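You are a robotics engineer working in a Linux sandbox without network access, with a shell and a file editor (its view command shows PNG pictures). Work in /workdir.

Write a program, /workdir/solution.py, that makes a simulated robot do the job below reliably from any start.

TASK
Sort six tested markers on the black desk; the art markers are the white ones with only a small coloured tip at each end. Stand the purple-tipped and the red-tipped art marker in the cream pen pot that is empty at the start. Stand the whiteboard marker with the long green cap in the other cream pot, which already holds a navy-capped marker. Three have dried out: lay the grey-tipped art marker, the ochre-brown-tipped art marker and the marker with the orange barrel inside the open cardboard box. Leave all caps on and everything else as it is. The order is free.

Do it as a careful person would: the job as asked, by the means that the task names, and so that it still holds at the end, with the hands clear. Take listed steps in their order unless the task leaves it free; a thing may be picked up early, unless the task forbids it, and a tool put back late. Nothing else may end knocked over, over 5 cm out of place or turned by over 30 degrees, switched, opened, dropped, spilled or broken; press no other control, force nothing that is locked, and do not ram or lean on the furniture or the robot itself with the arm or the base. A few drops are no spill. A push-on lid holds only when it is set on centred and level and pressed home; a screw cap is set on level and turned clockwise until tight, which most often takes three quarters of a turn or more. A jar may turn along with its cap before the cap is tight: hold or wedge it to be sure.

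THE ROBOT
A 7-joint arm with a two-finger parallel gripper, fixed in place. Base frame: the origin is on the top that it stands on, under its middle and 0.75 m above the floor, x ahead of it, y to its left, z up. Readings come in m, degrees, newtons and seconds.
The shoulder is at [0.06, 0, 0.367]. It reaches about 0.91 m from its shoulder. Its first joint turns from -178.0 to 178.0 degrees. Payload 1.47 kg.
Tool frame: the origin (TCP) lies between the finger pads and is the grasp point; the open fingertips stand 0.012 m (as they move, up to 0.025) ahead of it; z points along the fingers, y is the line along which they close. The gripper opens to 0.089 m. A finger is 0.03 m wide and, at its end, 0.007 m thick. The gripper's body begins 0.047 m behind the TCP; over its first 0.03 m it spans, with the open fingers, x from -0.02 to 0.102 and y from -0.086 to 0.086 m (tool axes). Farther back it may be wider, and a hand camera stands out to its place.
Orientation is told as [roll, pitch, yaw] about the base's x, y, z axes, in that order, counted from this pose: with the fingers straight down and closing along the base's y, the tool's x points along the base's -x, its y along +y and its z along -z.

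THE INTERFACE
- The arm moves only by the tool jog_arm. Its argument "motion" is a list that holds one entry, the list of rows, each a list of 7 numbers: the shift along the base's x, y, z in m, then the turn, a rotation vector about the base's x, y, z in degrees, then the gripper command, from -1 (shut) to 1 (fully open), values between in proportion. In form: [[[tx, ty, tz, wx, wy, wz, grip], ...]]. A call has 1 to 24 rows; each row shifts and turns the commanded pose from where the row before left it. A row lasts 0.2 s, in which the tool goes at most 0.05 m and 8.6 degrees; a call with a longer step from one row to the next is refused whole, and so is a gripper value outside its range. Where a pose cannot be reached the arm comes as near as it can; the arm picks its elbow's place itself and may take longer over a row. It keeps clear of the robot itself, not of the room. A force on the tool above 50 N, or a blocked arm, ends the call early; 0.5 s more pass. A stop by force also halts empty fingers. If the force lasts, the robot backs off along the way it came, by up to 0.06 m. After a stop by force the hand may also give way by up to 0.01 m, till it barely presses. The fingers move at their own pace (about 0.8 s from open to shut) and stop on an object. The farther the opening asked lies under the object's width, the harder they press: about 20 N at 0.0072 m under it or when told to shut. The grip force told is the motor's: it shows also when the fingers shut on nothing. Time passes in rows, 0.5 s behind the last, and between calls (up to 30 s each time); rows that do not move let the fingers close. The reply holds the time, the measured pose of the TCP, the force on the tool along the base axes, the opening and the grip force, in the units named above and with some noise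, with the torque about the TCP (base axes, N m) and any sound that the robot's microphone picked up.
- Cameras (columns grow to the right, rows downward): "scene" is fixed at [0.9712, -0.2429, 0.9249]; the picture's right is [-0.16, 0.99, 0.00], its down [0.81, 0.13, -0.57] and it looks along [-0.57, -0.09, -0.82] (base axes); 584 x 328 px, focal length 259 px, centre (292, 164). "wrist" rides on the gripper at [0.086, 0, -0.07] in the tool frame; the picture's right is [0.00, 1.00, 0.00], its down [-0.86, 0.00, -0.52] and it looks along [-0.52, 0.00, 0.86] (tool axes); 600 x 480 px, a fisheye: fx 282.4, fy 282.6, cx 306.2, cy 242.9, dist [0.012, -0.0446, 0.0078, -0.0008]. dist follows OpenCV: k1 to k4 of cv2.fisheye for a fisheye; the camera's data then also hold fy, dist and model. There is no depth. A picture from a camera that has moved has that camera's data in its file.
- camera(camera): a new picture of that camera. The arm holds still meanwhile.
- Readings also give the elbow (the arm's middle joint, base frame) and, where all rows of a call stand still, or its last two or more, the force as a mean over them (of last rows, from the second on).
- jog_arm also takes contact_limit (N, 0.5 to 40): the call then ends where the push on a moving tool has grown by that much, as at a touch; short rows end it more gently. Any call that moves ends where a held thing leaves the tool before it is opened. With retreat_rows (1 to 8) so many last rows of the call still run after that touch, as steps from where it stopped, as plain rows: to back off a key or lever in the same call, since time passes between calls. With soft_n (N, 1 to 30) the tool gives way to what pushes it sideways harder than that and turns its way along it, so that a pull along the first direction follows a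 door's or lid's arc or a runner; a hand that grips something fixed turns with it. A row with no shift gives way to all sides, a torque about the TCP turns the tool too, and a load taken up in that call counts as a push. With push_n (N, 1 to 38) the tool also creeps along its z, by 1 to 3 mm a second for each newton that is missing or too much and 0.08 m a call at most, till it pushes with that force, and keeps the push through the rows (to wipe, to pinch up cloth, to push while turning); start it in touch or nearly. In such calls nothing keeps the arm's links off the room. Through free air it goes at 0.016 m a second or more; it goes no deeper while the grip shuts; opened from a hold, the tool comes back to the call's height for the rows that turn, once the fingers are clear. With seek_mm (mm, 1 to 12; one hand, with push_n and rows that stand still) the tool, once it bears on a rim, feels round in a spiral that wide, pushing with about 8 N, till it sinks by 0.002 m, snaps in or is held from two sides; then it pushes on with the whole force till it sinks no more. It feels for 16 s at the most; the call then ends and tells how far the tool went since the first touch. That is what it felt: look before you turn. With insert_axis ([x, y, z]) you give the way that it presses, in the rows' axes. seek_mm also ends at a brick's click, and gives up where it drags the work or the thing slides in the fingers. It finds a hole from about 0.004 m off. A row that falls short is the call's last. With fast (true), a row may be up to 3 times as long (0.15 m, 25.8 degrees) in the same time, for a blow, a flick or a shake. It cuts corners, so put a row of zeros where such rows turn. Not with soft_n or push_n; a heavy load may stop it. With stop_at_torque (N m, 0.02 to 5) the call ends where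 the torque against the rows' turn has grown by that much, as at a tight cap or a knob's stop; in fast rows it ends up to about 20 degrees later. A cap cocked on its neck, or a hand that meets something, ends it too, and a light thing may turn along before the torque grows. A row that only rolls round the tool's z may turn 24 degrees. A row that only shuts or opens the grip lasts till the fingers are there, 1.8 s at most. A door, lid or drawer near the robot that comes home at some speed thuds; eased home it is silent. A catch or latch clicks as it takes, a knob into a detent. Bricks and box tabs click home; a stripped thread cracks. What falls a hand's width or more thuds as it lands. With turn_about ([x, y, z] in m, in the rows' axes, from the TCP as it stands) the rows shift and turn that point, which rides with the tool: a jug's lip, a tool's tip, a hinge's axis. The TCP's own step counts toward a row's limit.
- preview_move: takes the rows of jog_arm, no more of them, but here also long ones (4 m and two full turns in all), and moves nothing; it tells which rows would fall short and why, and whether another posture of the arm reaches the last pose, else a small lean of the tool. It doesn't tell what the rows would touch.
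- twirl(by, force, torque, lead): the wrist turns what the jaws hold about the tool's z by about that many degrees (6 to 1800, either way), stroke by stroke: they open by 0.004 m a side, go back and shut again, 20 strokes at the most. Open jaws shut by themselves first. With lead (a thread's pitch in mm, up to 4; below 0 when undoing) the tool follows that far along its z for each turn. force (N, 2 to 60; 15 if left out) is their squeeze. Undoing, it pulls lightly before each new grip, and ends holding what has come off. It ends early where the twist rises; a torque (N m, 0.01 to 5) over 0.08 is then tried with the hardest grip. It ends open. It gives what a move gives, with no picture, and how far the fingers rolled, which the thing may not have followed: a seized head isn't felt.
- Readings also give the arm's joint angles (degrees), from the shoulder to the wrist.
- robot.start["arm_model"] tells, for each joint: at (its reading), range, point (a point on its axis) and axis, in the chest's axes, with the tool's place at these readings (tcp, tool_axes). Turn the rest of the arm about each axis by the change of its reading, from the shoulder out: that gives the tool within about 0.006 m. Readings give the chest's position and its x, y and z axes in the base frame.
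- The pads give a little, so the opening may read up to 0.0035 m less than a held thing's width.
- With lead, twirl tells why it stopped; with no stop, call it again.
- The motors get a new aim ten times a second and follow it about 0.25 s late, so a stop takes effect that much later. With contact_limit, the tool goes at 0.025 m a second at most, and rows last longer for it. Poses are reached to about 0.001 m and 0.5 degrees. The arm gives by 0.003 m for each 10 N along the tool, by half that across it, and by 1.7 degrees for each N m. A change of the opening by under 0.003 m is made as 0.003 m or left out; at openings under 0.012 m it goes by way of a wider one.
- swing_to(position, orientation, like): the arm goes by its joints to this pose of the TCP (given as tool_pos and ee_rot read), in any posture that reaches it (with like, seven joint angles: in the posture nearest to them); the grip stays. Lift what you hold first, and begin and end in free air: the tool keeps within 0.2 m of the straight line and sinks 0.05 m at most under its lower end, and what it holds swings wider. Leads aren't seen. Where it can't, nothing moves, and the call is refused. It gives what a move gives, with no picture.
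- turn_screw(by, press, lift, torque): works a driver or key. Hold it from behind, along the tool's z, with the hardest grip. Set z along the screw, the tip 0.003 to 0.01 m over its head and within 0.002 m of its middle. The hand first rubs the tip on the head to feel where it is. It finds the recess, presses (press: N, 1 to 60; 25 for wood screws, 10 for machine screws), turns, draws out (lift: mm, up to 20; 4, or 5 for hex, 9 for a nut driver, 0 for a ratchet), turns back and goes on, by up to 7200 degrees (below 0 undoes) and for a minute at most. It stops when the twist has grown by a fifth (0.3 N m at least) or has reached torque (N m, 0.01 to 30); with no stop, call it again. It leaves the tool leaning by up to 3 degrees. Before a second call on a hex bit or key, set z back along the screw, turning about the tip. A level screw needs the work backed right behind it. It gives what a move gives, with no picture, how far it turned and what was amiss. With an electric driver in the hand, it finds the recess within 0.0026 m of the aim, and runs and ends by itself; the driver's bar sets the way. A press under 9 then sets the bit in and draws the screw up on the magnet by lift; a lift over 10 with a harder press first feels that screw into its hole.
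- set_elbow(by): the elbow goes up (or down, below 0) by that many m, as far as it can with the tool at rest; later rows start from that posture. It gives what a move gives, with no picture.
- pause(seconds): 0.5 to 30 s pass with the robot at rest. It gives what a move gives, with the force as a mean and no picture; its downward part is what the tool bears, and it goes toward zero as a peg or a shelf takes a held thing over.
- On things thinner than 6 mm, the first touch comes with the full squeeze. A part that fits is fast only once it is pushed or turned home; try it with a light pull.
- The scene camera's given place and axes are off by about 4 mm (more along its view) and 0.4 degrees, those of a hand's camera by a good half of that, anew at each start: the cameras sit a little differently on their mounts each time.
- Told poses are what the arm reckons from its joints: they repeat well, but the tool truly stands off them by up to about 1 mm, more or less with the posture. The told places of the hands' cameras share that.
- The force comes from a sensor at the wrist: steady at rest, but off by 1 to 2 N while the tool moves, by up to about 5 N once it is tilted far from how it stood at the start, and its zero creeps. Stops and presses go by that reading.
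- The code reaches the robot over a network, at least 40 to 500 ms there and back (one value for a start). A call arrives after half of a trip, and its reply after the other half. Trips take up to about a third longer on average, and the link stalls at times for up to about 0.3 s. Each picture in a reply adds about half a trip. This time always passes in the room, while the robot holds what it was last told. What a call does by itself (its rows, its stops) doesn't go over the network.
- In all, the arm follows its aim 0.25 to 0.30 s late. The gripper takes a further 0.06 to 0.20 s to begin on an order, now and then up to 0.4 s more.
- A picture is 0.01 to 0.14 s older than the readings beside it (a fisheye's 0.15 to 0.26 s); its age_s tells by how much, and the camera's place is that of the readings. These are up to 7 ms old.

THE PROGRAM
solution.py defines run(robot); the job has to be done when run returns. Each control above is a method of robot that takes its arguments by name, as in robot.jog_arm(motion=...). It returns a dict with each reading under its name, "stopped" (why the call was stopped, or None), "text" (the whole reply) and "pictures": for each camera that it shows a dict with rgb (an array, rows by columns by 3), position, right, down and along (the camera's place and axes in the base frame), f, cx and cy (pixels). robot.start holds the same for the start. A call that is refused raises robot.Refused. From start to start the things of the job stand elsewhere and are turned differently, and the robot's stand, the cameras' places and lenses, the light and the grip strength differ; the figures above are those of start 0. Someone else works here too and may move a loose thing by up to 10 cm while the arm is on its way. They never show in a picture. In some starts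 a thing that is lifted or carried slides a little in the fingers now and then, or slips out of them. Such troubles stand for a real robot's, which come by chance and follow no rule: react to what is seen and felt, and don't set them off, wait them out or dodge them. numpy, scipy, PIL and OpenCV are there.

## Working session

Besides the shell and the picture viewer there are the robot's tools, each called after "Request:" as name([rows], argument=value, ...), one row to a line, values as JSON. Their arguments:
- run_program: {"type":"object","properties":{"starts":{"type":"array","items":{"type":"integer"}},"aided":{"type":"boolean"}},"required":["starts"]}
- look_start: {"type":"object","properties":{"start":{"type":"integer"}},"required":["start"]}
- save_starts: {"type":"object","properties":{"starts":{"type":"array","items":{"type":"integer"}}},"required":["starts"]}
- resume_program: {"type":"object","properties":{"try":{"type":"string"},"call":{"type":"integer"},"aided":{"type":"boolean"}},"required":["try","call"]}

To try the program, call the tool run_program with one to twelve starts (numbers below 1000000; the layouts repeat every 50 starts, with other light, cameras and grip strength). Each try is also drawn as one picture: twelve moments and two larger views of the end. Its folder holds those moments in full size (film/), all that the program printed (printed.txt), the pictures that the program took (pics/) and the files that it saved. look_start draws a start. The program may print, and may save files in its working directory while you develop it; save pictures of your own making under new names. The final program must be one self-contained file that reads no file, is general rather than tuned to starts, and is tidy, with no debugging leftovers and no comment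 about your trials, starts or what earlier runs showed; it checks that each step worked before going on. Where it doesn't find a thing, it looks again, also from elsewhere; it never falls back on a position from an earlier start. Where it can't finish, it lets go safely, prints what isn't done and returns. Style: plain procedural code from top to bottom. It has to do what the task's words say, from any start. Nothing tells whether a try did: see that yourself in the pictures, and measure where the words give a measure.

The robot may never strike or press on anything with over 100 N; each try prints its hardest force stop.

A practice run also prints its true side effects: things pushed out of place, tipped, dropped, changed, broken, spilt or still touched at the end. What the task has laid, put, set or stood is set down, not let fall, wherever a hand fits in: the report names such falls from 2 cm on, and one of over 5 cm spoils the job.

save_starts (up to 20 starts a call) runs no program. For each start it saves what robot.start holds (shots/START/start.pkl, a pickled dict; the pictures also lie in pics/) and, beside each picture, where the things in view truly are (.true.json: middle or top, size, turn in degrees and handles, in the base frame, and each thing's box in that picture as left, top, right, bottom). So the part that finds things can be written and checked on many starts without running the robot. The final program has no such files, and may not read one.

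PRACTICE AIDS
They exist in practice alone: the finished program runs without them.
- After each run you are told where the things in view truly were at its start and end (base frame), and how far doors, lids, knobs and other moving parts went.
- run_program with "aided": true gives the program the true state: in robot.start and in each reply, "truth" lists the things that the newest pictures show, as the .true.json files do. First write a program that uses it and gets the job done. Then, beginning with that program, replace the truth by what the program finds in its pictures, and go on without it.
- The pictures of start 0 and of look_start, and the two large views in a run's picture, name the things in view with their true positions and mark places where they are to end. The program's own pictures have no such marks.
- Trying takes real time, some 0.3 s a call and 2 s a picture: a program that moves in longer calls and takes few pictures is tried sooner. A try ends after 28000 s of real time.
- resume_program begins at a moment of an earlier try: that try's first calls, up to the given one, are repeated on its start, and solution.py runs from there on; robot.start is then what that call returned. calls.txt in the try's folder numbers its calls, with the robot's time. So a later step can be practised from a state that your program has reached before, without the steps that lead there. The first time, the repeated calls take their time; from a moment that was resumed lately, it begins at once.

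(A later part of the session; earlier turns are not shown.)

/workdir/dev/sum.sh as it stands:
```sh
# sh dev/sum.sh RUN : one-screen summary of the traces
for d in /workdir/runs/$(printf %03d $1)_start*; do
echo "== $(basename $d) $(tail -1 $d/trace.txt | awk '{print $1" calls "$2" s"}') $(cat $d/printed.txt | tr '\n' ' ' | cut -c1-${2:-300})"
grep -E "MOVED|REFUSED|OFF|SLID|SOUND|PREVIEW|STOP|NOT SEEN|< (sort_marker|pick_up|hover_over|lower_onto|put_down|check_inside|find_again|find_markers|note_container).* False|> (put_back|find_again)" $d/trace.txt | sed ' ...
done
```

Request:
run_program(starts=[50,51,53,55,64,74,54,88,63,75,86,57], aided=true)

```text
start 50: the program ran to its end; ended at 573 s after 421 calls; force stops 0; side effects: none; picture: runs/011_start50/film.png
truly, at the start (base frame, m): purple-tipped art marker middle [0.431, -0.332, 0.007], turned -45.0 degrees; front pen pot middle [0.707, -0.436, 0.057], turned 76.0 degrees; green-capped Fernsteep whiteboard marker middle [0.504, -0.387, 0.008], turned -45.0 degrees; back pen pot middle [0.767, -0.233, 0.057], turned -25.0 degrees; brown-tipped art marker middle [0.53, -0.488, 0.007], turned -45.0 degrees; cardboard box top [0.207, -0.161, 0.003], turned 41.0 degrees; orange permanent marker middle [0.384, -0.267, 0.008], turned -45.0 degrees; grey-tipped art marker middle [0.58, -0.537, 0.007], turned -45.0 degrees; red-tipped art marker middle [0.375, -0.46, 0.007], turned 45.0 degrees; cardboard box middle [0.207, -0.161, 0.023], turned 41.0 degrees; fine end cap middle [0.332, -0.417, 0.007], turned 45.0 degrees; chisel end cap middle [0.389, -0.375, 0.007], turned 135.0 degrees; marker cap middle [0.427, -0.224, 0.008], turned -45.0 degrees; fine end cap middle [0.474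, -0.29, 0.007], turned -45.0 degrees; chisel end cap middle [0.417, -0.502, 0.007], turned -135.0 degrees
truly, at the end (base frame, m): purple-tipped art marker middle [0.725, -0.446, 0.079], turned -119.0 degrees; front pen pot middle [0.707, -0.436, 0.057], turned 76.0 degrees; green-capped Fernsteep whiteboard marker middle [0.779, -0.218, 0.064], turned -46.0 degrees; back pen pot middle [0.767, -0.233, 0.057], turned -25.0 degrees; brown-tipped art marker middle [0.232, -0.16, 0.032], turned -54.0 degrees; cardboard box top [0.207, -0.161, 0.003], turned 41.0 degrees; orange permanent marker middle [0.189, -0.148, 0.012], turned -49.0 degrees; grey-tipped art marker middle [0.175, -0.134, 0.012], turned -50.0 degrees; red-tipped art marker middle [0.7, -0.428, 0.079], turned -128.0 degrees; fine end cap middle [0.7, -0.428, 0.14], turned -128.0 degrees; fine end cap middle [0.725, -0.446, 0.14], turned -119.0 degrees; chisel end cap middle [0.725, -0.446, 0.019], turned 61.0 degrees; marker cap middle [0.802, -0.231, 0.118], turned -45.0 degrees; navy-capped Dolmiska whiteboard marker middle [0.779, -0.244, 0.066], turned -45.0 degrees; marker cap middle [0.796, -0.215, 0.114], turned -46.0 degrees; spare paper sheet middle [0.513, -0.124, 0.0], its own corners [[0.334, -0.09, 0.0], [0.541, -0.304, 0.0], [0.692, -0.158, 0.0], [0.485, 0.056, 0.0]], 100% lying open
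Not done: the brown marker was not seen in the box.
cpu 59 real 673

start 51: the program ran to its end; ended at 336 s after 204 calls; force stops 0; side effects: none; picture: runs/011_start51/film.png
truly, at the start (base frame, m): purple-tipped art marker middle [0.54, 0.07, 0.007], turned 0.0 degrees; front pen pot middle [0.807, 0.238, 0.057], turned 161.0 degrees; green-capped Fernsteep whiteboard marker middle [0.63, 0.082, 0.008], turned 0.0 degrees; back pen pot middle [0.707, 0.378, 0.057], turned 20.0 degrees; brown-tipped art marker middle [0.72, 0.03, 0.007], turned 0.0 degrees; cardboard box top [0.288, 0.007, 0.003], turned -161.0 degrees; orange permanent marker middle [0.46, 0.082, 0.008], turned 0.0 degrees; grey-tipped art marker middle [0.79, 0.03, 0.007], turned 0.0 degrees; red-tipped art marker middle [0.59, -0.06, 0.007], turned 90.0 degrees; cardboard box middle [0.288, 0.007, 0.023], turned -161.0 degrees; marker cap middle [0.46, 0.143, 0.008], turned 0.0 degrees; chisel end cap middle [0.54, 0.01, 0.007], turned 180.0 degrees; fine end cap middle [0.53, -0.06, 0.007], turned 90.0 degrees
truly, at the end (base frame, m): purple-tipped art marker middle [0.821, 0.233, 0.079], turned -70.0 degrees; front pen pot middle [0.807, 0.238, 0.057], turned 161.0 degrees; green-capped Fernsteep whiteboard marker middle [0.698, 0.387, 0.065], turned 8.0 degrees; back pen pot middle [0.707, 0.377, 0.057], turned 20.0 degrees; brown-tipped art marker middle [0.284, -0.013, 0.011], turned -71.0 degrees; cardboard box top [0.288, 0.005, 0.003], turned -162.0 degrees; orange permanent marker middle [0.279, 0.025, 0.012], turned -72.0 degrees; grey-tipped art marker middle [0.282, 0.007, 0.011], turned 109.0 degrees; red-tipped art marker middle [0.797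, 0.246, 0.079], turned -68.0 degrees; marker cap middle [0.337, 0.043, 0.012], turned -72.0 degrees; chisel end cap middle [0.339, 0.026, 0.011], turned -71.0 degrees; fine end cap middle [0.341, 0.006, 0.011], turned -71.0 degrees; cardboard box middle [0.288, 0.005, 0.023], turned -162.0 degrees; fine end cap middle [0.225, -0.012, 0.011], turned 109.0 degrees; chisel end cap middle [0.227, -0.033, 0.011], turned 109.0 degrees; spare paper sheet middle [0.45, 0.275, 0.0], its own corners [[0.3, 0.173, 0.0], [0.597, 0.168, 0.0], [0.601, 0.378, 0.0], [0.304, 0.383, 0.0]], 100% lying open
cpu 42 real 445

start 53: the program ran to its end; ended at 437 s after 244 calls; force stops 0; side effects: none; picture: runs/011_start53/film.png
truly, at the start (base frame, m): purple-tipped art marker middle [0.64, 0.07, 0.007], turned 0.0 degrees; front pen pot middle [0.899, 0.233, 0.057], turned 24.0 degrees; green-capped Fernsteep whiteboard marker middle [0.73, 0.082, 0.008], turned 0.0 degrees; back pen pot middle [0.807, 0.378, 0.057], turned 20.0 degrees; brown-tipped art marker middle [0.82, 0.03, 0.007], turned 0.0 degrees; cardboard box top [0.223, 0.092, 0.003], turned -53.0 degrees; orange permanent marker middle [0.56, 0.082, 0.008], turned 0.0 degrees; grey-tipped art marker middle [0.89, 0.03, 0.007], turned 0.0 degrees; red-tipped art marker middle [0.69, -0.06, 0.007], turned 90.0 degrees; fine end cap middle [0.63, -0.06, 0.007], turned 90.0 degrees; chisel end cap middle [0.64, 0.01, 0.007], turned 180.0 degrees
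truly, at the end (base frame, m): purple-tipped art marker middle [0.906, 0.236, 0.079], turned -69.0 degrees; front pen pot middle [0.899, 0.233, 0.057], turned 24.0 degrees; green-capped Fernsteep whiteboard marker middle [0.804, 0.395, 0.064], turned -31.0 degrees; back pen pot middle [0.807, 0.378, 0.057], turned 20.0 degrees; brown-tipped art marker middle [0.229, 0.095, 0.011], turned -143.0 degrees; cardboard box top [0.223, 0.092, 0.003], turned -53.0 degrees; orange permanent marker middle [0.192, 0.068, 0.012], turned 37.0 degrees; grey-tipped art marker middle [0.216, 0.088, 0.011], turned 38.0 degrees; red-tipped art marker middle [0.882, 0.227, 0.079], turned -75.0 degrees; fine end cap middle [0.266, 0.047, 0.011], turned -143.0 degrees; cardboard box middle [0.223, 0.092, 0.023], turned -53.0 degrees; fine end cap middle [0.253, 0.041, 0.011], turned 38.0 degrees; chisel end cap middle [0.193, 0.143, 0.011], turned 37.0 degrees; chisel end cap middle [0.179, 0.136, 0.011], turned -142.0 degrees; marker cap middle [0.156, 0.116, 0.012], turned 37.0 degrees; paper sheet middle [0.548, 0.278, 0.001], its own corners [[0.4, 0.173, 0.0], [0.697, 0.174, 0.002], [0.696, 0.383, 0.002], [0.399, 0.383, 0.001]], 100% lying open
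cpu 48 real 540

start 55: the program ran to its end; ended at 320 s after 204 calls; force stops 0; side effects: none; picture: runs/011_start55/film.png
truly, at the start (base frame, m): purple-tipped art marker middle [0.54, 0.07, 0.007], turned 0.0 degrees; front pen pot middle [0.781, 0.21, 0.057], turned 140.0 degrees; green-capped Fernsteep whiteboard marker middle [0.63, 0.082, 0.008], turned 0.0 degrees; back pen pot middle [0.707, 0.378, 0.057], turned 20.0 degrees; brown-tipped art marker middle [0.72, 0.03, 0.007], turned 0.0 degrees; cardboard box top [0.319, 0.026, 0.003], turned 75.0 degrees; orange permanent marker middle [0.46, 0.082, 0.008], turned 0.0 degrees; grey-tipped art marker middle [0.79, 0.03, 0.007], turned 0.0 degrees; red-tipped art marker middle [0.59, -0.06, 0.007], turned 90.0 degrees; fine end cap middle [0.53, -0.06, 0.007], turned 90.0 degrees; cardboard box middle [0.319, 0.026, 0.023], turned 75.0 degrees; chisel end cap middle [0.54, 0.01, 0.007], turned 180.0 degrees; chisel end cap middle [0.65, -0.06, 0.007], turned -90.0 degrees
truly, at the end (base frame, m): purple-tipped art marker middle [0.793, 0.219, 0.079], turned -72.0 degrees; front pen pot middle [0.781, 0.21, 0.057], turned 140.0 degrees; green-capped Fernsteep whiteboard marker middle [0.692, 0.391, 0.065], turned 7.0 degrees; back pen pot middle [0.707, 0.377, 0.057], turned 20.0 degrees; brown-tipped art marker middle [0.337, 0.017, 0.011], turned -15.0 degrees; cardboard box top [0.319, 0.026, 0.003], turned 75.0 degrees; orange permanent marker middle [0.294, 0.025, 0.012], turned -13.0 degrees; grey-tipped art marker middle [0.309, 0.023, 0.011], turned 167.0 degrees; red-tipped art marker middle [0.775, 0.193, 0.079], turned -74.0 degrees; fine end cap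 middle [0.352, 0.075, 0.011], turned -15.0 degrees; chisel end cap middle [0.323, 0.081, 0.011], turned -13.0 degrees; marker cap middle [0.308, 0.084, 0.012], turned -13.0 degrees; cardboard box middle [0.319, 0.026, 0.023], turned 75.0 degrees; chisel end cap middle [0.322, -0.041, 0.011], turned 165.0 degrees; fine end cap middle [0.296, -0.036, 0.011], turned 167.0 degrees; spare paper sheet middle [0.45, 0.275, 0.0], its own corners [[0.3, 0.173, 0.0], [0.597, 0.168, 0.0], [0.601, 0.378, 0.0], [0.304, 0.383, 0.0]], 100% lying open
cpu 42 real 418

start 64: the program ran to its end; ended at 334 s after 207 calls; force stops 0; side effects: none; picture: runs/011_start64/film.png
truly, at the start (base frame, m): purple-tipped art marker middle [0.51, 0.23, 0.007], turned 180.0 degrees; front pen pot middle [0.303, 0.103, 0.057], turned 150.0 degrees; green-capped Fernsteep whiteboard marker middle [0.42, 0.217, 0.008], turned 180.0 degrees; back pen pot middle [0.342, -0.078, 0.057], turned -160.0 degrees; brown-tipped art marker middle [0.33, 0.27, 0.007], turned 180.0 degrees; cardboard box top [0.845, 0.199, 0.003], turned 60.0 degrees; orange permanent marker middle [0.59, 0.217, 0.008], turned 180.0 degrees; grey-tipped art marker middle [0.26, 0.27, 0.007], turned 180.0 degrees; red-tipped art marker middle [0.46, 0.36, 0.007], turned -90.0 degrees; marker cap middle [0.319, -0.103, 0.118], turned 180.0 degrees; navy-capped Dolmiska whiteboard marker middle [0.327, -0.078, 0.066], turned 180.0 degrees; chisel end cap middle [0.504, -0.101, 0.007], turned 1.0 degrees; chisel end cap middle [0.52, -0.1, 0.007], turned 1.0 degrees; chisel end cap middle [0.536, -0.1, 0.007], turned 1.0 degrees; chisel end cap middle [0.568, -0.102, 0.007], turned 1.0 degrees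; red-capped Inkwold pocket-clip whiteboard marker middle [0.471, -0.15, 0.008], turned -179.0 degrees
truly, at the end (base frame, m): purple-tipped art marker middle [0.308, 0.104, 0.08], turned -66.0 degrees; front pen pot middle [0.303, 0.103, 0.057], turned 150.0 degrees; back pen pot middle [0.342, -0.078, 0.057], turned -160.0 degrees; brown-tipped art marker middle [0.855, 0.2, 0.011], turned -33.0 degrees; cardboard box top [0.844, 0.2, 0.003], turned 60.0 degrees; orange permanent marker middle [0.868, 0.186, 0.012], turned -33.0 degrees; grey-tipped art marker middle [0.832, 0.209, 0.011], turned -32.0 degrees; red-tipped art marker middle [0.298, 0.124, 0.079], turned 167.0 degrees; chisel end cap middle [0.308, 0.104, 0.14], turned 114.0 degrees; fine end cap middle [0.298, 0.124, 0.14], turned 167.0 degrees; marker cap middle [0.319, -0.058, 0.108], turned 99.0 degrees; marker cap middle [0.318, -0.103, 0.118], turned -177.0 degrees; navy-capped Dolmiska whiteboard marker middle [0.326, -0.078, 0.066], turned -177.0 degrees; chisel end cap middle [0.504, -0.101, 0.007], turned 1.0 degrees; chisel end cap middle [0.52, -0.1, 0.007], turned 1.0 degrees; black-capped Inkwold pocket-clip whiteboard marker middle [0.454, -0.155, 0.008], turned -179.0 degrees
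cpu 41 real 426

start 74: the program ran to its end; ended at 335 s after 205 calls; force stops 0; side effects: none; picture: runs/011_start74/film.png
truly, at the start (base frame, m): purple-tipped art marker middle [0.51, 0.28, 0.007], turned 180.0 degrees; front pen pot middle [0.307, 0.114, 0.057], turned -180.0 degrees; green-capped Fernsteep whiteboard marker middle [0.42, 0.267, 0.008], turned 180.0 degrees; back pen pot middle [0.343, -0.028, 0.057], turned -160.0 degrees; brown-tipped art marker middle [0.33, 0.32, 0.007], turned 180.0 degrees; cardboard box top [0.82, 0.341, 0.003], turned 17.0 degrees; orange permanent marker middle [0.59, 0.267, 0.008], turned 180.0 degrees; grey-tipped art marker middle [0.26, 0.32, 0.007], turned 180.0 degrees; red-tipped art marker middle [0.46, 0.41, 0.007], turned -90.0 degrees; chisel end cap middle [0.26, 0.38, 0.007], turned 0.0 degrees; chisel end cap middle [0.33, 0.38, 0.007], turned 0.0 degrees; chisel end cap middle [0.4, 0.41, 0.007], turned 90.0 degrees; fine end cap middle [0.26, 0.26, 0.007], turned 180.0 degrees; fine end cap middle [0.33, 0.26, 0.007], turned 180.0 degrees
truly, at the end (base frame, m): purple-tipped art marker middle [0.31, 0.106, 0.08], turned -69.0 degrees; front pen pot middle [0.307, 0.114, 0.057], turned -180.0 degrees; green-capped Fernsteep whiteboard marker middle [0.346, -0.033, 0.065], turned 140.0 degrees; back pen pot middle [0.342, -0.028, 0.057], turned -160.0 degrees; brown-tipped art marker middle [0.82, 0.347, 0.011], turned -74.0 degrees; cardboard box top [0.82, 0.343, 0.003], turned 16.0 degrees; orange permanent marker middle [0.825, 0.32, 0.012], turned -77.0 degrees; grey-tipped art marker middle [0.813, 0.362, 0.011], turned -73.0 degrees; red-tipped art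 marker middle [0.304, 0.134, 0.079], turned 163.0 degrees; chisel end cap middle [0.31, 0.106, 0.14], turned 111.0 degrees; fine end cap middle [0.304, 0.134, 0.14], turned 163.0 degrees; marker cap middle [0.333, -0.038, 0.116], turned 140.0 degrees; marker cap middle [0.319, -0.054, 0.118], turned 180.0 degrees; navy-capped Dolmiska whiteboard marker middle [0.327, -0.028, 0.066], turned 180.0 degrees; chisel end cap middle [0.504, -0.051, 0.007], turned 1.0 degrees; black-capped Inkwold pocket-clip whiteboard marker middle [0.454, -0.105, 0.008], turned -179.0 degrees
cpu 42 real 438

start 54: the program ran to its end; ended at 440 s after 236 calls; force stops 0; side effects: none; picture: runs/011_start54/film.png
truly, at the start (base frame, m): purple-tipped art marker middle [0.64, 0.07, 0.007], turned 0.0 degrees; front pen pot middle [0.846, 0.23, 0.057], turned 34.0 degrees; green-capped Fernsteep whiteboard marker middle [0.73, 0.082, 0.008], turned 0.0 degrees; back pen pot middle [0.807, 0.378, 0.057], turned 20.0 degrees; brown-tipped art marker middle [0.82, 0.03, 0.007], turned 0.0 degrees; cardboard box top [0.224, -0.047, 0.003], turned -6.0 degrees; orange permanent marker middle [0.56, 0.082, 0.008], turned 0.0 degrees; grey-tipped art marker middle [0.89, 0.03, 0.007], turned 0.0 degrees; red-tipped art marker middle [0.69, -0.06, 0.007], turned 90.0 degrees
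truly, at the end (base frame, m): purple-tipped art marker middle [0.863, 0.236, 0.079], turned -77.0 degrees; front pen pot middle [0.846, 0.23, 0.057], turned 33.0 degrees; green-capped Fernsteep whiteboard marker middle [0.805, 0.381, 0.065], turned -68.0 degrees; back pen pot middle [0.807, 0.378, 0.057], turned 20.0 degrees; brown-tipped art marker middle [0.223, -0.082, 0.011], turned 81.0 degrees; cardboard box top [0.224, -0.05, 0.003], turned -7.0 degrees; orange permanent marker middle [0.23, -0.026, 0.012], turned 84.0 degrees; grey-tipped art marker middle [0.222, -0.057, 0.011], turned -96.0 degrees; red-tipped art marker middle [0.833, 0.229, 0.079], turned -81.0 degrees; fine end cap middle [0.282, -0.063, 0.011], turned -96.0 degrees; chisel end cap middle [0.282, -0.092, 0.011], turned -99.0 degrees; cardboard box middle [0.224, -0.05, 0.023], turned -7.0 degrees; marker cap middle [0.17, -0.02, 0.012], turned 84.0 degrees; chisel end cap middle [0.162, -0.051, 0.011], turned 84.0 degrees; fine end cap middle [0.164, -0.072, 0.011], turned 81.0 degrees; spare paper sheet middle [0.55, 0.275, 0.0], its own corners [[0.4, 0.173, 0.0], [0.697, 0.168, 0.0], [0.701, 0.378, 0.0], [0.404, 0.383, 0.0]], 100% lying open
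cpu 49 real 516

start 88: the program ran to its end; ended at 457 s after 261 calls; force stops 0; side effects: none; picture: runs/011_start88/film.png
truly, at the start (base frame, m): purple-tipped art marker middle [0.431, -0.332, 0.007], turned -45.0 degrees; front pen pot middle [0.683, -0.418, 0.057], turned 107.0 degrees; green-capped Fernsteep whiteboard marker middle [0.504, -0.387, 0.008], turned -45.0 degrees; back pen pot middle [0.767, -0.233, 0.057], turned -25.0 degrees; brown-tipped art marker middle [0.53, -0.488, 0.007], turned -45.0 degrees; cardboard box top [0.135, -0.19, 0.003], turned 52.0 degrees; orange permanent marker middle [0.384, -0.267, 0.008], turned -45.0 degrees; grey-tipped art marker middle [0.58, -0.537, 0.007], turned -45.0 degrees; red-tipped art marker middle [0.375, -0.46, 0.007], turned 45.0 degrees; fine end cap middle [0.332, -0.417, 0.007], turned 45.0 degrees
truly, at the end (base frame, m): purple-tipped art marker middle [0.691, -0.423, 0.079], turned -124.0 degrees; front pen pot middle [0.683, -0.418, 0.057], turned 107.0 degrees; green-capped Fernsteep whiteboard marker middle [0.766, -0.219, 0.065], turned -36.0 degrees; back pen pot middle [0.767, -0.233, 0.057], turned -25.0 degrees; brown-tipped art marker middle [0.154, -0.198, 0.011], turned 143.0 degrees; cardboard box top [0.136, -0.19, 0.003], turned 52.0 degrees; orange permanent marker middle [0.123, -0.174, 0.012], turned -40.0 degrees; grey-tipped art marker middle [0.138, -0.186, 0.011], turned 140.0 degrees; red-tipped art marker middle [0.672, -0.405, 0.079], turned -131.0 degrees; fine end cap middle [0.117, -0.246, 0.011], turned 143.0 degrees; fine end cap middle [0.099, -0.232, 0.011], turned 140.0 degrees; cardboard box middle [0.136, -0.19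, 0.023], turned 52.0 degrees; chisel end cap middle [0.177, -0.14, 0.011], turned -40.0 degrees; chisel end cap middle [0.19, -0.15, 0.011], turned -37.0 degrees; marker cap middle [0.161, -0.127, 0.012], turned -40.0 degrees
cpu 63 real 560

start 63: the program ran to its end; ended at 363 s after 211 calls; force stops 0; side effects: none; picture: runs/011_start63/film.png
truly, at the start (base frame, m): purple-tipped art marker middle [0.51, 0.28, 0.007], turned 180.0 degrees; front pen pot middle [0.292, 0.13, 0.057], turned -151.0 degrees; green-capped Fernsteep whiteboard marker middle [0.42, 0.267, 0.008], turned 180.0 degrees; back pen pot middle [0.343, -0.028, 0.057], turned -160.0 degrees; brown-tipped art marker middle [0.33, 0.32, 0.007], turned 180.0 degrees; cardboard box top [0.791, 0.349, 0.003], turned 137.0 degrees; orange permanent marker middle [0.59, 0.267, 0.008], turned 180.0 degrees; grey-tipped art marker middle [0.26, 0.32, 0.007], turned 180.0 degrees; red-tipped art marker middle [0.46, 0.41, 0.007], turned -90.0 degrees; marker cap middle [0.319, -0.053, 0.118], turned 180.0 degrees; navy-capped Dolmiska whiteboard marker middle [0.327, -0.028, 0.066], turned 180.0 degrees; black-capped Inkwold pocket-clip whiteboard marker middle [0.454, -0.105, 0.008], turned -179.0 degrees; red-capped Inkwold pocket-clip whiteboard marker middle [0.472, -0.1, 0.008], turned -179.0 degrees; blue-capped Inkwold pocket-clip whiteboard marker middle [0.489, -0.105, 0.008], turned -179.0 degrees; marker cap middle [0.473, -0.15, 0.009], turned -179.0 degrees; marker cap middle [0.455, -0.155, 0.009], turned -179.0 degrees
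truly, at the end (base frame, m): purple-tipped art marker middle [0.302, 0.136, 0.08], turned -63.0 degrees; front pen pot middle [0.292, 0.13, 0.057], turned -151.0 degrees; green-capped Fernsteep whiteboard marker middle [0.347, -0.031, 0.064], turned 116.0 degrees; back pen pot middle [0.342, -0.028, 0.057], turned -160.0 degrees; brown-tipped art marker middle [0.768, 0.324, 0.011], turned 43.0 degrees; cardboard box top [0.791, 0.349, 0.003], turned 137.0 degrees; orange permanent marker middle [0.788, 0.346, 0.012], turned 46.0 degrees; grey-tipped art marker middle [0.81, 0.362, 0.011], turned -135.0 degrees; red-tipped art marker middle [0.293, 0.108, 0.08], turned -112.0 degrees; chisel end cap middle [0.302, 0.136, 0.14], turned 117.0 degrees; chisel end cap middle [0.293, 0.108, 0.14], turned 68.0 degrees; marker cap middle [0.333, -0.039, 0.115], turned 116.0 degrees; marker cap middle [0.319, -0.053, 0.118], turned -180.0 degrees; navy-capped Dolmiska whiteboard marker middle [0.327, -0.028, 0.066], turned -180.0 degrees; chisel end cap middle [0.504, -0.051, 0.007], turned 1.0 degrees; spare paper sheet middle [0.6, 0.075, 0.0], its own corners [[0.75, 0.177, 0.0], [0.453, 0.182, 0.0], [0.449, -0.028, 0.0], [0.746, -0.033, 0.0]], 100% lying open
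cpu 42 real 449

start 75: the program ran to its end; ended at 436 s after 275 calls; force stops 0; side effects: none; picture: runs/011_start75/film.png
truly, at the start (base frame, m): purple-tipped art marker middle [0.64, 0.07, 0.007], turned 0.0 degrees; front pen pot middle [0.912, 0.182, 0.057], turned 24.0 degrees; green-capped Fernsteep whiteboard marker middle [0.73, 0.082, 0.008], turned 0.0 degrees; back pen pot middle [0.807, 0.378, 0.057], turned 20.0 degrees; brown-tipped art marker middle [0.82, 0.03, 0.007], turned 0.0 degrees; cardboard box top [0.304, 0.053, 0.003], turned -79.0 degrees; orange permanent marker middle [0.56, 0.082, 0.008], turned 0.0 degrees; grey-tipped art marker middle [0.89, 0.03, 0.007], turned 0.0 degrees; red-tipped art marker middle [0.69, -0.06, 0.007], turned 90.0 degrees
truly, at the end (base frame, m): purple-tipped art marker middle [0.916, 0.18, 0.079], turned -80.0 degrees; front pen pot middle [0.912, 0.182, 0.057], turned 24.0 degrees; green-capped Fernsteep whiteboard marker middle [0.805, 0.381, 0.065], turned -59.0 degrees; back pen pot middle [0.808, 0.378, 0.057], turned 20.0 degrees; brown-tipped art marker middle [0.324, 0.053, 0.011], turned -172.0 degrees; cardboard box top [0.305, 0.053, 0.003], turned -80.0 degrees; orange permanent marker middle [0.275, 0.05, 0.012], turned -172.0 degrees; grey-tipped art marker middle [0.3, 0.046, 0.011], turned -173.0 degrees; red-tipped art marker middle [0.894, 0.185, 0.079], turned -85.0 degrees; fine end cap middle [0.332, -0.007, 0.011], turned -172.0 degrees; fine end cap middle [0.308, -0.014, 0.011], turned -173.0 degrees; cardboard box middle [0.305, 0.053, 0.023], turned -80.0 degrees; marker cap middle [0.284, -0.01, 0.012], turned -172.0 degrees; chisel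 end cap middle [0.316, 0.112, 0.011], turned 8.0 degrees; chisel end cap middle [0.293, 0.106, 0.011], turned 7.0 degrees; spare paper sheet middle [0.55, 0.275, 0.0], its own corners [[0.4, 0.173, 0.0], [0.697, 0.168, 0.0], [0.701, 0.378, 0.0], [0.404, 0.383, 0.0]], 100% lying open
cpu 52 real 540

start 86: the program ran to its end; ended at 384 s after 216 calls; force stops 0; side effects: none; picture: runs/011_start86/film.png
truly, at the start (base frame, m): purple-tipped art marker middle [0.51, 0.23, 0.007], turned 180.0 degrees; front pen pot middle [0.282, 0.119, 0.057], turned 80.0 degrees; green-capped Fernsteep whiteboard marker middle [0.42, 0.217, 0.008], turned 180.0 degrees; back pen pot middle [0.342, -0.078, 0.057], turned -160.0 degrees; brown-tipped art marker middle [0.33, 0.27, 0.007], turned 180.0 degrees; cardboard box top [0.842, 0.225, 0.003], turned 58.0 degrees; orange permanent marker middle [0.59, 0.217, 0.008], turned 180.0 degrees; grey-tipped art marker middle [0.26, 0.27, 0.007], turned 180.0 degrees; red-tipped art marker middle [0.46, 0.36, 0.007], turned -90.0 degrees; chisel end cap middle [0.33, 0.33, 0.007], turned 0.0 degrees; chisel end cap middle [0.4, 0.36, 0.007], turned 90.0 degrees; chisel end cap middle [0.26, 0.33, 0.007], turned 0.0 degrees; fine end cap middle [0.33, 0.21, 0.007], turned 180.0 degrees; fine end cap middle [0.52, 0.36, 0.007], turned -90.0 degrees; fine end cap middle [0.26, 0.21, 0.007], turned 180.0 degrees; chisel end cap middle [0.51, 0.29, 0.007], turned 0.0 degrees
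truly, at the end (base frame, m): purple-tipped art marker middle [0.291, 0.114, 0.08], turned -68.0 degrees; front pen pot middle [0.282, 0.119, 0.057], turned 80.0 degrees; green-capped Fernsteep whiteboard marker middle [0.342, -0.066, 0.061], turned 102.0 degrees; back pen pot middle [0.342, -0.078, 0.057], turned -160.0 degrees; brown-tipped art marker middle [0.847, 0.227, 0.011], turned 145.0 degrees; cardboard box top [0.84, 0.226, 0.003], turned 58.0 degrees; orange permanent marker middle [0.858, 0.215, 0.012], turned -35.0 degrees; grey-tipped art marker middle [0.822, 0.237, 0.011], turned -33.0 degrees; red-tipped art marker middle [0.275, 0.136, 0.079], turned 168.0 degrees; chisel end cap middle [0.291, 0.114, 0.14], turned 112.0 degrees; fine end cap middle [0.275, 0.136, 0.14], turned 168.0 degrees; marker cap middle [0.317, -0.061, 0.107], turned 102.0 degrees; marker cap middle [0.318, -0.103, 0.118], turned -178.0 degrees; navy-capped Dolmiska whiteboard marker middle [0.326, -0.078, 0.066], turned -178.0 degrees; chisel end cap middle [0.504, -0.101, 0.007], turned 1.0 degrees; black-capped Inkwold pocket-clip whiteboard marker middle [0.454, -0.155, 0.008], turned -179.0 degrees
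cpu 43 real 458

start 57: the program ran to its end; ended at 365 s after 230 calls; force stops 0; side effects: none; picture: runs/011_start57/film.png
truly, at the start (base frame, m): purple-tipped art marker middle [0.54, 0.07, 0.007], turned 0.0 degrees; front pen pot middle [0.815, 0.235, 0.057], turned 143.0 degrees; green-capped Fernsteep whiteboard marker middle [0.63, 0.082, 0.008], turned 0.0 degrees; back pen pot middle [0.707, 0.378, 0.057], turned 20.0 degrees; brown-tipped art marker middle [0.72, 0.03, 0.007], turned 0.0 degrees; cardboard box top [0.241, 0.074, 0.003], turned -158.0 degrees; orange permanent marker middle [0.46, 0.082, 0.008], turned 0.0 degrees; grey-tipped art marker middle [0.79, 0.03, 0.007], turned 0.0 degrees; red-tipped art marker middle [0.59, -0.06, 0.007], turned 90.0 degrees; marker cap middle [0.46, 0.143, 0.008], turned 0.0 degrees; chisel end cap middle [0.54, 0.01, 0.007], turned 180.0 degrees; fine end cap middle [0.54, 0.13, 0.007], turned 0.0 degrees; cardboard box middle [0.241, 0.074, 0.023], turned -158.0 degrees; fine end cap middle [0.53, -0.06, 0.007], turned 90.0 degrees; spare paper sheet middle [0.45, 0.275, 0.0], its own corners [[0.3, 0.173, 0.0], [0.597, 0.168, 0.0], [0.601, 0.378, 0.0], [0.304, 0.383, 0.0]], 100% lying open; marker cap middle [0.63, 0.136, 0.008], turned 0.0 degrees
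truly, at the end (base frame, m): purple-tipped art marker middle [0.813, 0.232, 0.079], turned -82.0 degrees; front pen pot middle [0.815, 0.235, 0.057], turned 143.0 degrees; green-capped Fernsteep whiteboard marker middle [0.703, 0.39, 0.062], turned -8.0 degrees; back pen pot middle [0.708, 0.378, 0.057], turned 20.0 degrees; brown-tipped art marker middle [0.235, 0.091, 0.011], turned 109.0 degrees; cardboard box top [0.243, 0.072, 0.003], turned -160.0 degrees; orange permanent marker middle [0.245, 0.045, 0.012], turned -73.0 degrees; grey-tipped art marker middle [0.242, 0.065, 0.011], turned 107.0 degrees; red-tipped art marker middle [0.801, 0.259, 0.079], turned -117.0 degrees; marker cap middle [0.303, 0.063, 0.012], turned -73.0 degrees; chisel end cap middle [0.299, 0.083, 0.011], turned -73.0 degrees; chisel end cap middle [0.292, 0.11, 0.011], turned -71.0 degrees; cardboard box middle [0.243, 0.072, 0.023], turned -160.0 degrees; fine end cap middle [0.185, 0.047, 0.011], turned 107.0 degrees; fine end cap middle [0.178, 0.071, 0.011], turned 109.0 degrees; spare paper sheet middle [0.45, 0.275, 0.0], its own corners [[0.3, 0.173, 0.0], [0.597, 0.168, 0.0], [0.601, 0.378, 0.0], [0.304, 0.383, 0.0]], 100% lying open
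cpu 45 real 453
```

```bash
cd /workdir; sh dev/sum.sh 11 100 12
```

```text
== 011_start50 421 calls 572.5 s Not done: the brown marker was not seen in the box. cpu 59 real 673 
 71 103.0 jog [ 0.708 -0.435 0.136] [-40 60 12 83 21 -12 148] w 0.0148 F [-0.5 -0.1 1.2] STOP stopped in row 24: the force on the tool changed by as much as was asked; th
132 225.1 MOVED green-capped Fernsteep whiteboard marker [0.768, -0.219, 0.065] [0.779, -0.218, 0.064] -45.0 -46.0 20
159 267.5 jog [ 0.238 -0.161 0.065] [-17 9 -20 163 -19 23 121] w 0.0148 F [-0.4 0 -0.3] STOP stopped in row 9: the force on the tool changed by as much as was asked; the 
160 271.4 < lower_onto box False 
173 285.3 jog [ 0.239 -0.161 0.053] [-17 13 -19 162 -20 20 124] w 0.0148 F [-0.5 0 2.6] STOP stopped in row 11: the force on the tool changed by as much as was asked; the
180 296.5 < note_contents box None orange ERR mm [ 2.5 -0 -1 ] yaw 0.7 tilt 90/90 brown NOT SEEN
184 299.7 < note_contents box None orange ERR mm [ 0.8 -2.1 -1 ] yaw -0.6 tilt 90/90 brown NOT SEEN
188 303.4 < note_contents box None orange ERR mm [ 1.3 -1.3 -1 ] yaw 1.0 tilt 90/90 brown NOT SEEN
188 303.4 < check_inside brown box False 
188 303.4 < sort_marker brown False 
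188 303.4 > find_again brown
200 314.9 < find_markers False 
== 011_start51 204 calls 336.2 s cpu 42 real 445 
108 175.3 jog [0.774 0.239 0.147] [ 10 55 19 89 41 -14 125] w 0.0149 F [-0.5 0.3 0.8] STOP stopped in row 24: the force on the tool changed by as much as was asked; the c
198 329.0 MOVED grey-tipped art marker [0.281, 0.005, 0.026] [0.282, 0.007, 0.011] 108.0 109.0 90
== 011_start53 244 calls 436.7 s cpu 48 real 540 
 12 18.9 REFUSED swing_to it found no way there; nothing moved
 36 65.5 REFUSED swing_to it found no way there; nothing moved
 41 71.8 REFUSED swing_to it found no way there; nothing moved
141 262.5 MOVED green-capped Fernsteep whiteboard marker [0.799, 0.382, 0.07] [0.804, 0.394, 0.064] -26.0 -30.0 20
155 289.9 MOVED brown-tipped art marker [0.82, 0.03, 0.007] [0.789, 0.03, 0.007] 0.0 0.0 90
156 292.2 MOVED brown-tipped art marker [0.789, 0.03, 0.007] [0.764, 0.03, 0.007] 0.0 0.0 90
157 293.9 MOVED brown-tipped art marker [0.764, 0.03, 0.007] [0.737, 0.03, 0.007] 0.0 0.0 90
175 324.6 REFUSED jog_arm row 3 steps farther than a row can; nothing moved
202 370.4 MOVED grey-tipped art marker [0.89, 0.03, 0.007] [0.858, 0.031, 0.007] 0.0 0.0 90
203 372.4 MOVED grey-tipped art marker [0.858, 0.031, 0.007] [0.798, 0.029, 0.007] 0.0 0.0 90
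204 375.7 MOVED grey-tipped art marker [0.798, 0.029, 0.007] [0.738, 0.029, 0.007] 0.0 0.0 90
221 402.5 REFUSED jog_arm row 18 steps farther than a row can; nothing moved
== 011_start54 236 calls 439.6 s cpu 49 real 516 
 48 76.7 jog [ 0.237 -0.033 0.035] [-31 19 12 160 3 30 162] w 0.0155 F [-0.2 0.2 0.3] STOP stopped in row 13: the force on the tool changed by as much as was asked; the c
153 291.0 MOVED brown-tipped art marker [0.82, 0.03, 0.007] [0.789, 0.029, 0.007] 0.0 0.0 90
154 293.2 MOVED brown-tipped art marker [0.789, 0.029, 0.007] [0.766, 0.03, 0.007] 0.0 0.0 90
155 295.1 MOVED brown-tipped art marker [0.766, 0.03, 0.007] [0.74, 0.03, 0.007] 0.0 0.0 90
198 372.7 MOVED grey-tipped art marker [0.89, 0.03, 0.007] [0.859, 0.03, 0.007] 0.0 -1.0 90
199 374.9 MOVED grey-tipped art marker [0.859, 0.03, 0.007] [0.801, 0.03, 0.007] -1.0 0.0 90
200 377.9 MOVED grey-tipped art marker [0.801, 0.03, 0.007] [0.742, 0.03, 0.007] 0.0 0.0 90
230 431.6 MOVED grey-tipped art marker [0.222, -0.057, 0.02] [0.222, -0.057, 0.011] -96.0 -96.0 90
== 011_start55 204 calls 320.1 s cpu 42 real 418 
108 165.6 jog [0.754 0.192 0.145] [ -5 57 36 97 43 -30 116] w 0.0147 F [ 0.4 0.9 -0.2] STOP stopped in row 23: the force on the tool changed by as much as was asked; the 
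137 214.9 jog [0.697 0.374 0.124] [20 66 1 56 47 57 78] w 0.0157 F [ 1.2 -0.7 -0.1] STOP stopped in row 23: the force on the tool changed by as much as was asked; the com
198 313.1 MOVED grey-tipped art marker [0.312, 0.023, 0.025] [0.309, 0.023, 0.011] 166.0 167.0 90
== 011_start57 230 calls 364.5 s cpu 45 real 453 
 49 71.5 MOVED orange permanent marker [0.243, 0.053, 0.02] [0.244, 0.047, 0.012] -71.0 -71.0 90
109 176.0 MOVED red-tipped art marker [0.799, 0.261, 0.087] [0.802, 0.259, 0.079] -116.0 -117.0 1
115 186.0 < note_container empty pot False 0.43 0.06 ERR mm [-8.2 2.5]
119 189.4 < note_container empty pot False 0.43 0.10 ERR mm [-8.2 2.5]
123 193.2 < note_container empty pot False 0.44 0.05 ERR mm [-8.2 2.5]
123 193.2 < check_inside red empty pot False 
123 193.2 < sort_marker red False 
123 193.2 > find_again red
135 204.1 < find_markers False 
162 249.3 MOVED green-capped Fernsteep whiteboard marker [0.696, 0.375, 0.07] [0.703, 0.39, 0.062] -7.0 -8.0 24
191 294.8 jog [0.239 0.085 0.035] [ 11 18 6 161 24 26 152] w 0.0148 F [0.1 0.3 0.2] STOP stopped in row 13: the force on the tool changed by as much as was asked; the com
224 357.1 MOVED grey-tipped art marker [0.242, 0.068, 0.022] [0.242, 0.065, 0.011] 108.0 107.0 90
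== 011_start63 211 calls 362.6 s cpu 42 real 449 
 8 11.7 REFUSED swing_to it found no way there; nothing moved
 56 88.7 MOVED orange permanent marker [0.784, 0.343, 0.028] [0.787, 0.345, 0.012] 48.0 46.0 90
 85 134.3 MOVED grey-tipped art marker [0.809, 0.359, 0.029] [0.81, 0.362, 0.011] -135.0 -135.0 90
115 180.3 MOVED brown-tipped art marker [0.783, 0.335, 0.022] [0.768, 0.324, 0.011] -152.0 43.0 90
145 239.2 MOVED green-capped Fernsteep whiteboard marker [0.354, -0.025, 0.074] [0.347, -0.031, 0.064] 137.0 116.0 18
205 351.3 MOVED red-tipped art marker [0.292, 0.106, 0.09] [0.293, 0.107, 0.08] -112.0 -112.0 179
== 011_start64 207 calls 333.4 s cpu 41 real 426 
 52 73.5 jog [0.84 0.158 0.036] [ -4 85 32 44 -23 31 -50] w 0.0156 F [1.1 1 0.2] STOP stopped in row 13: the force on the tool changed by as much as was asked; the comman
111 169.1 MOVED brown-tipped art marker [0.855, 0.201, 0.024] [0.855, 0.2, 0.011] -31.0 -33.0 90
141 217.8 MOVED green-capped Fernsteep whiteboard marker [0.356, -0.075, 0.067] [0.343, -0.066, 0.061] 98.0 99.0 28
189 304.8 REFUSED jog_arm row 8 steps farther than a row can; nothing moved
== 011_start74 205 calls 334.8 s cpu 42 real 438 
 48 67.2 jog [0.785 0.312 0.035] [ 44 82 -34 55 32 21 3] w 0.0156 F [-0.1 -0.3 1.8] STOP stopped in row 13: the force on the tool changed by as much as was asked; the com
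107 160.5 MOVED brown-tipped art marker [0.821, 0.345, 0.024] [0.82, 0.347, 0.011] -72.0 -74.0 90
137 211.5 MOVED green-capped Fernsteep whiteboard marker [0.354, -0.029, 0.07] [0.346, -0.033, 0.065] 143.0 140.0 16
== 011_start75 275 calls 435.9 s cpu 52 real 540 
 48 70.7 < lower_onto box False 
149 237.3 MOVED green-capped Fernsteep whiteboard marker [0.8, 0.377, 0.073] [0.805, 0.381, 0.065] -58.0 -59.0 14
163 266.0 MOVED brown-tipped art marker [0.82, 0.03, 0.007] [0.791, 0.031, 0.007] 0.0 0.0 90
164 268.2 MOVED brown-tipped art marker [0.791, 0.031, 0.007] [0.768, 0.032, 0.007] 0.0 0.0 90
165 269.9 MOVED brown-tipped art marker [0.768, 0.032, 0.007] [0.744, 0.032, 0.007] 0.0 0.0 90
194 313.0 jog [0.322 0.072 0.056] [ 8 13 7 159 -48 19 144] w 0.0149 F [-0.1 -0.6 3 ] STOP stopped in row 11: the force on the tool changed by as much as was asked; the co
195 317.2 < lower_onto box False 
208 330.0 jog [0.322 0.073 0.056] [ 7 13 8 159 -49 19 144] w 0.0149 F [-0.1 -0.1 2.9] STOP stopped in row 11: the force on the tool changed by as much as was asked; the c
209 334.2 < lower_onto box False 
237 375.4 MOVED grey-tipped art marker [0.89, 0.03, 0.007] [0.861, 0.03, 0.007] 0.0 -1.0 90
238 377.2 MOVED grey-tipped art marker [0.861, 0.03, 0.007] [0.804, 0.031, 0.007] -1.0 -1.0 90
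239 380.2 MOVED grey-tipped art marker [0.804, 0.031, 0.007] [0.745, 0.032, 0.007] -1.0 0.0 90
== 011_start86 216 calls 383.5 s cpu 43 real 458 
108 184.3 MOVED brown-tipped art marker [0.843, 0.229, 0.027] [0.847, 0.227, 0.011] 145.0 145.0 90
137 236.9 MOVED green-capped Fernsteep whiteboard marker [0.356, -0.074, 0.071] [0.342, -0.066, 0.061] 89.0 102.0 29
176 311.2 REFUSED jog_arm row 17 steps farther than a row can; nothing moved
176 311.2 < hover_over red False 
176 311.2 < pick_up red False 
176 311.2 < sort_marker red False 
176 311.2 > find_again red
212 379.5 < note_container empty pot False 0.17 0.10 ERR mm [-1.9 0.4]
== 011_start88 261 calls 456.9 s cpu 63 real 560 
 25 43.2 REFUSED swing_to it found no way there; nothing moved
 34 57.5 REFUSED swing_to it found no way there; nothing moved
 37 59.2 PREVIEW would fall short: row 9 (row 9: joint 1, 2 at its end (1 is at the shoulder); short by 0.028 m and 5.0 degrees; another posture of the arm reaches the la
 38 59.2 REFUSED swing_to it found no way there; nothing moved
 38 59.2 < lower_onto box False 
 42 69.6 REFUSED swing_to it found no way there; nothing moved
 45 71.3 PREVIEW would fall short: row 9 (row 9: joint 1, 2 at its end (1 is at the shoulder); short by 0.015 m and 5.0 degrees; another posture of the arm reaches the la
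 46 71.3 REFUSED swing_to it found no way there; nothing moved
 46 71.3 < lower_onto box False 
 49 79.6 REFUSED swing_to it found no way there; nothing moved
 52 81.1 PREVIEW would fall short: row 7 (row 7: joint 1, 2 at its end (1 is at the shoulder); short by 0.023 m and 4.0 degrees; another posture of the arm reaches the la
 53 81.1 REFUSED swing_to it found no way there; nothing moved
```

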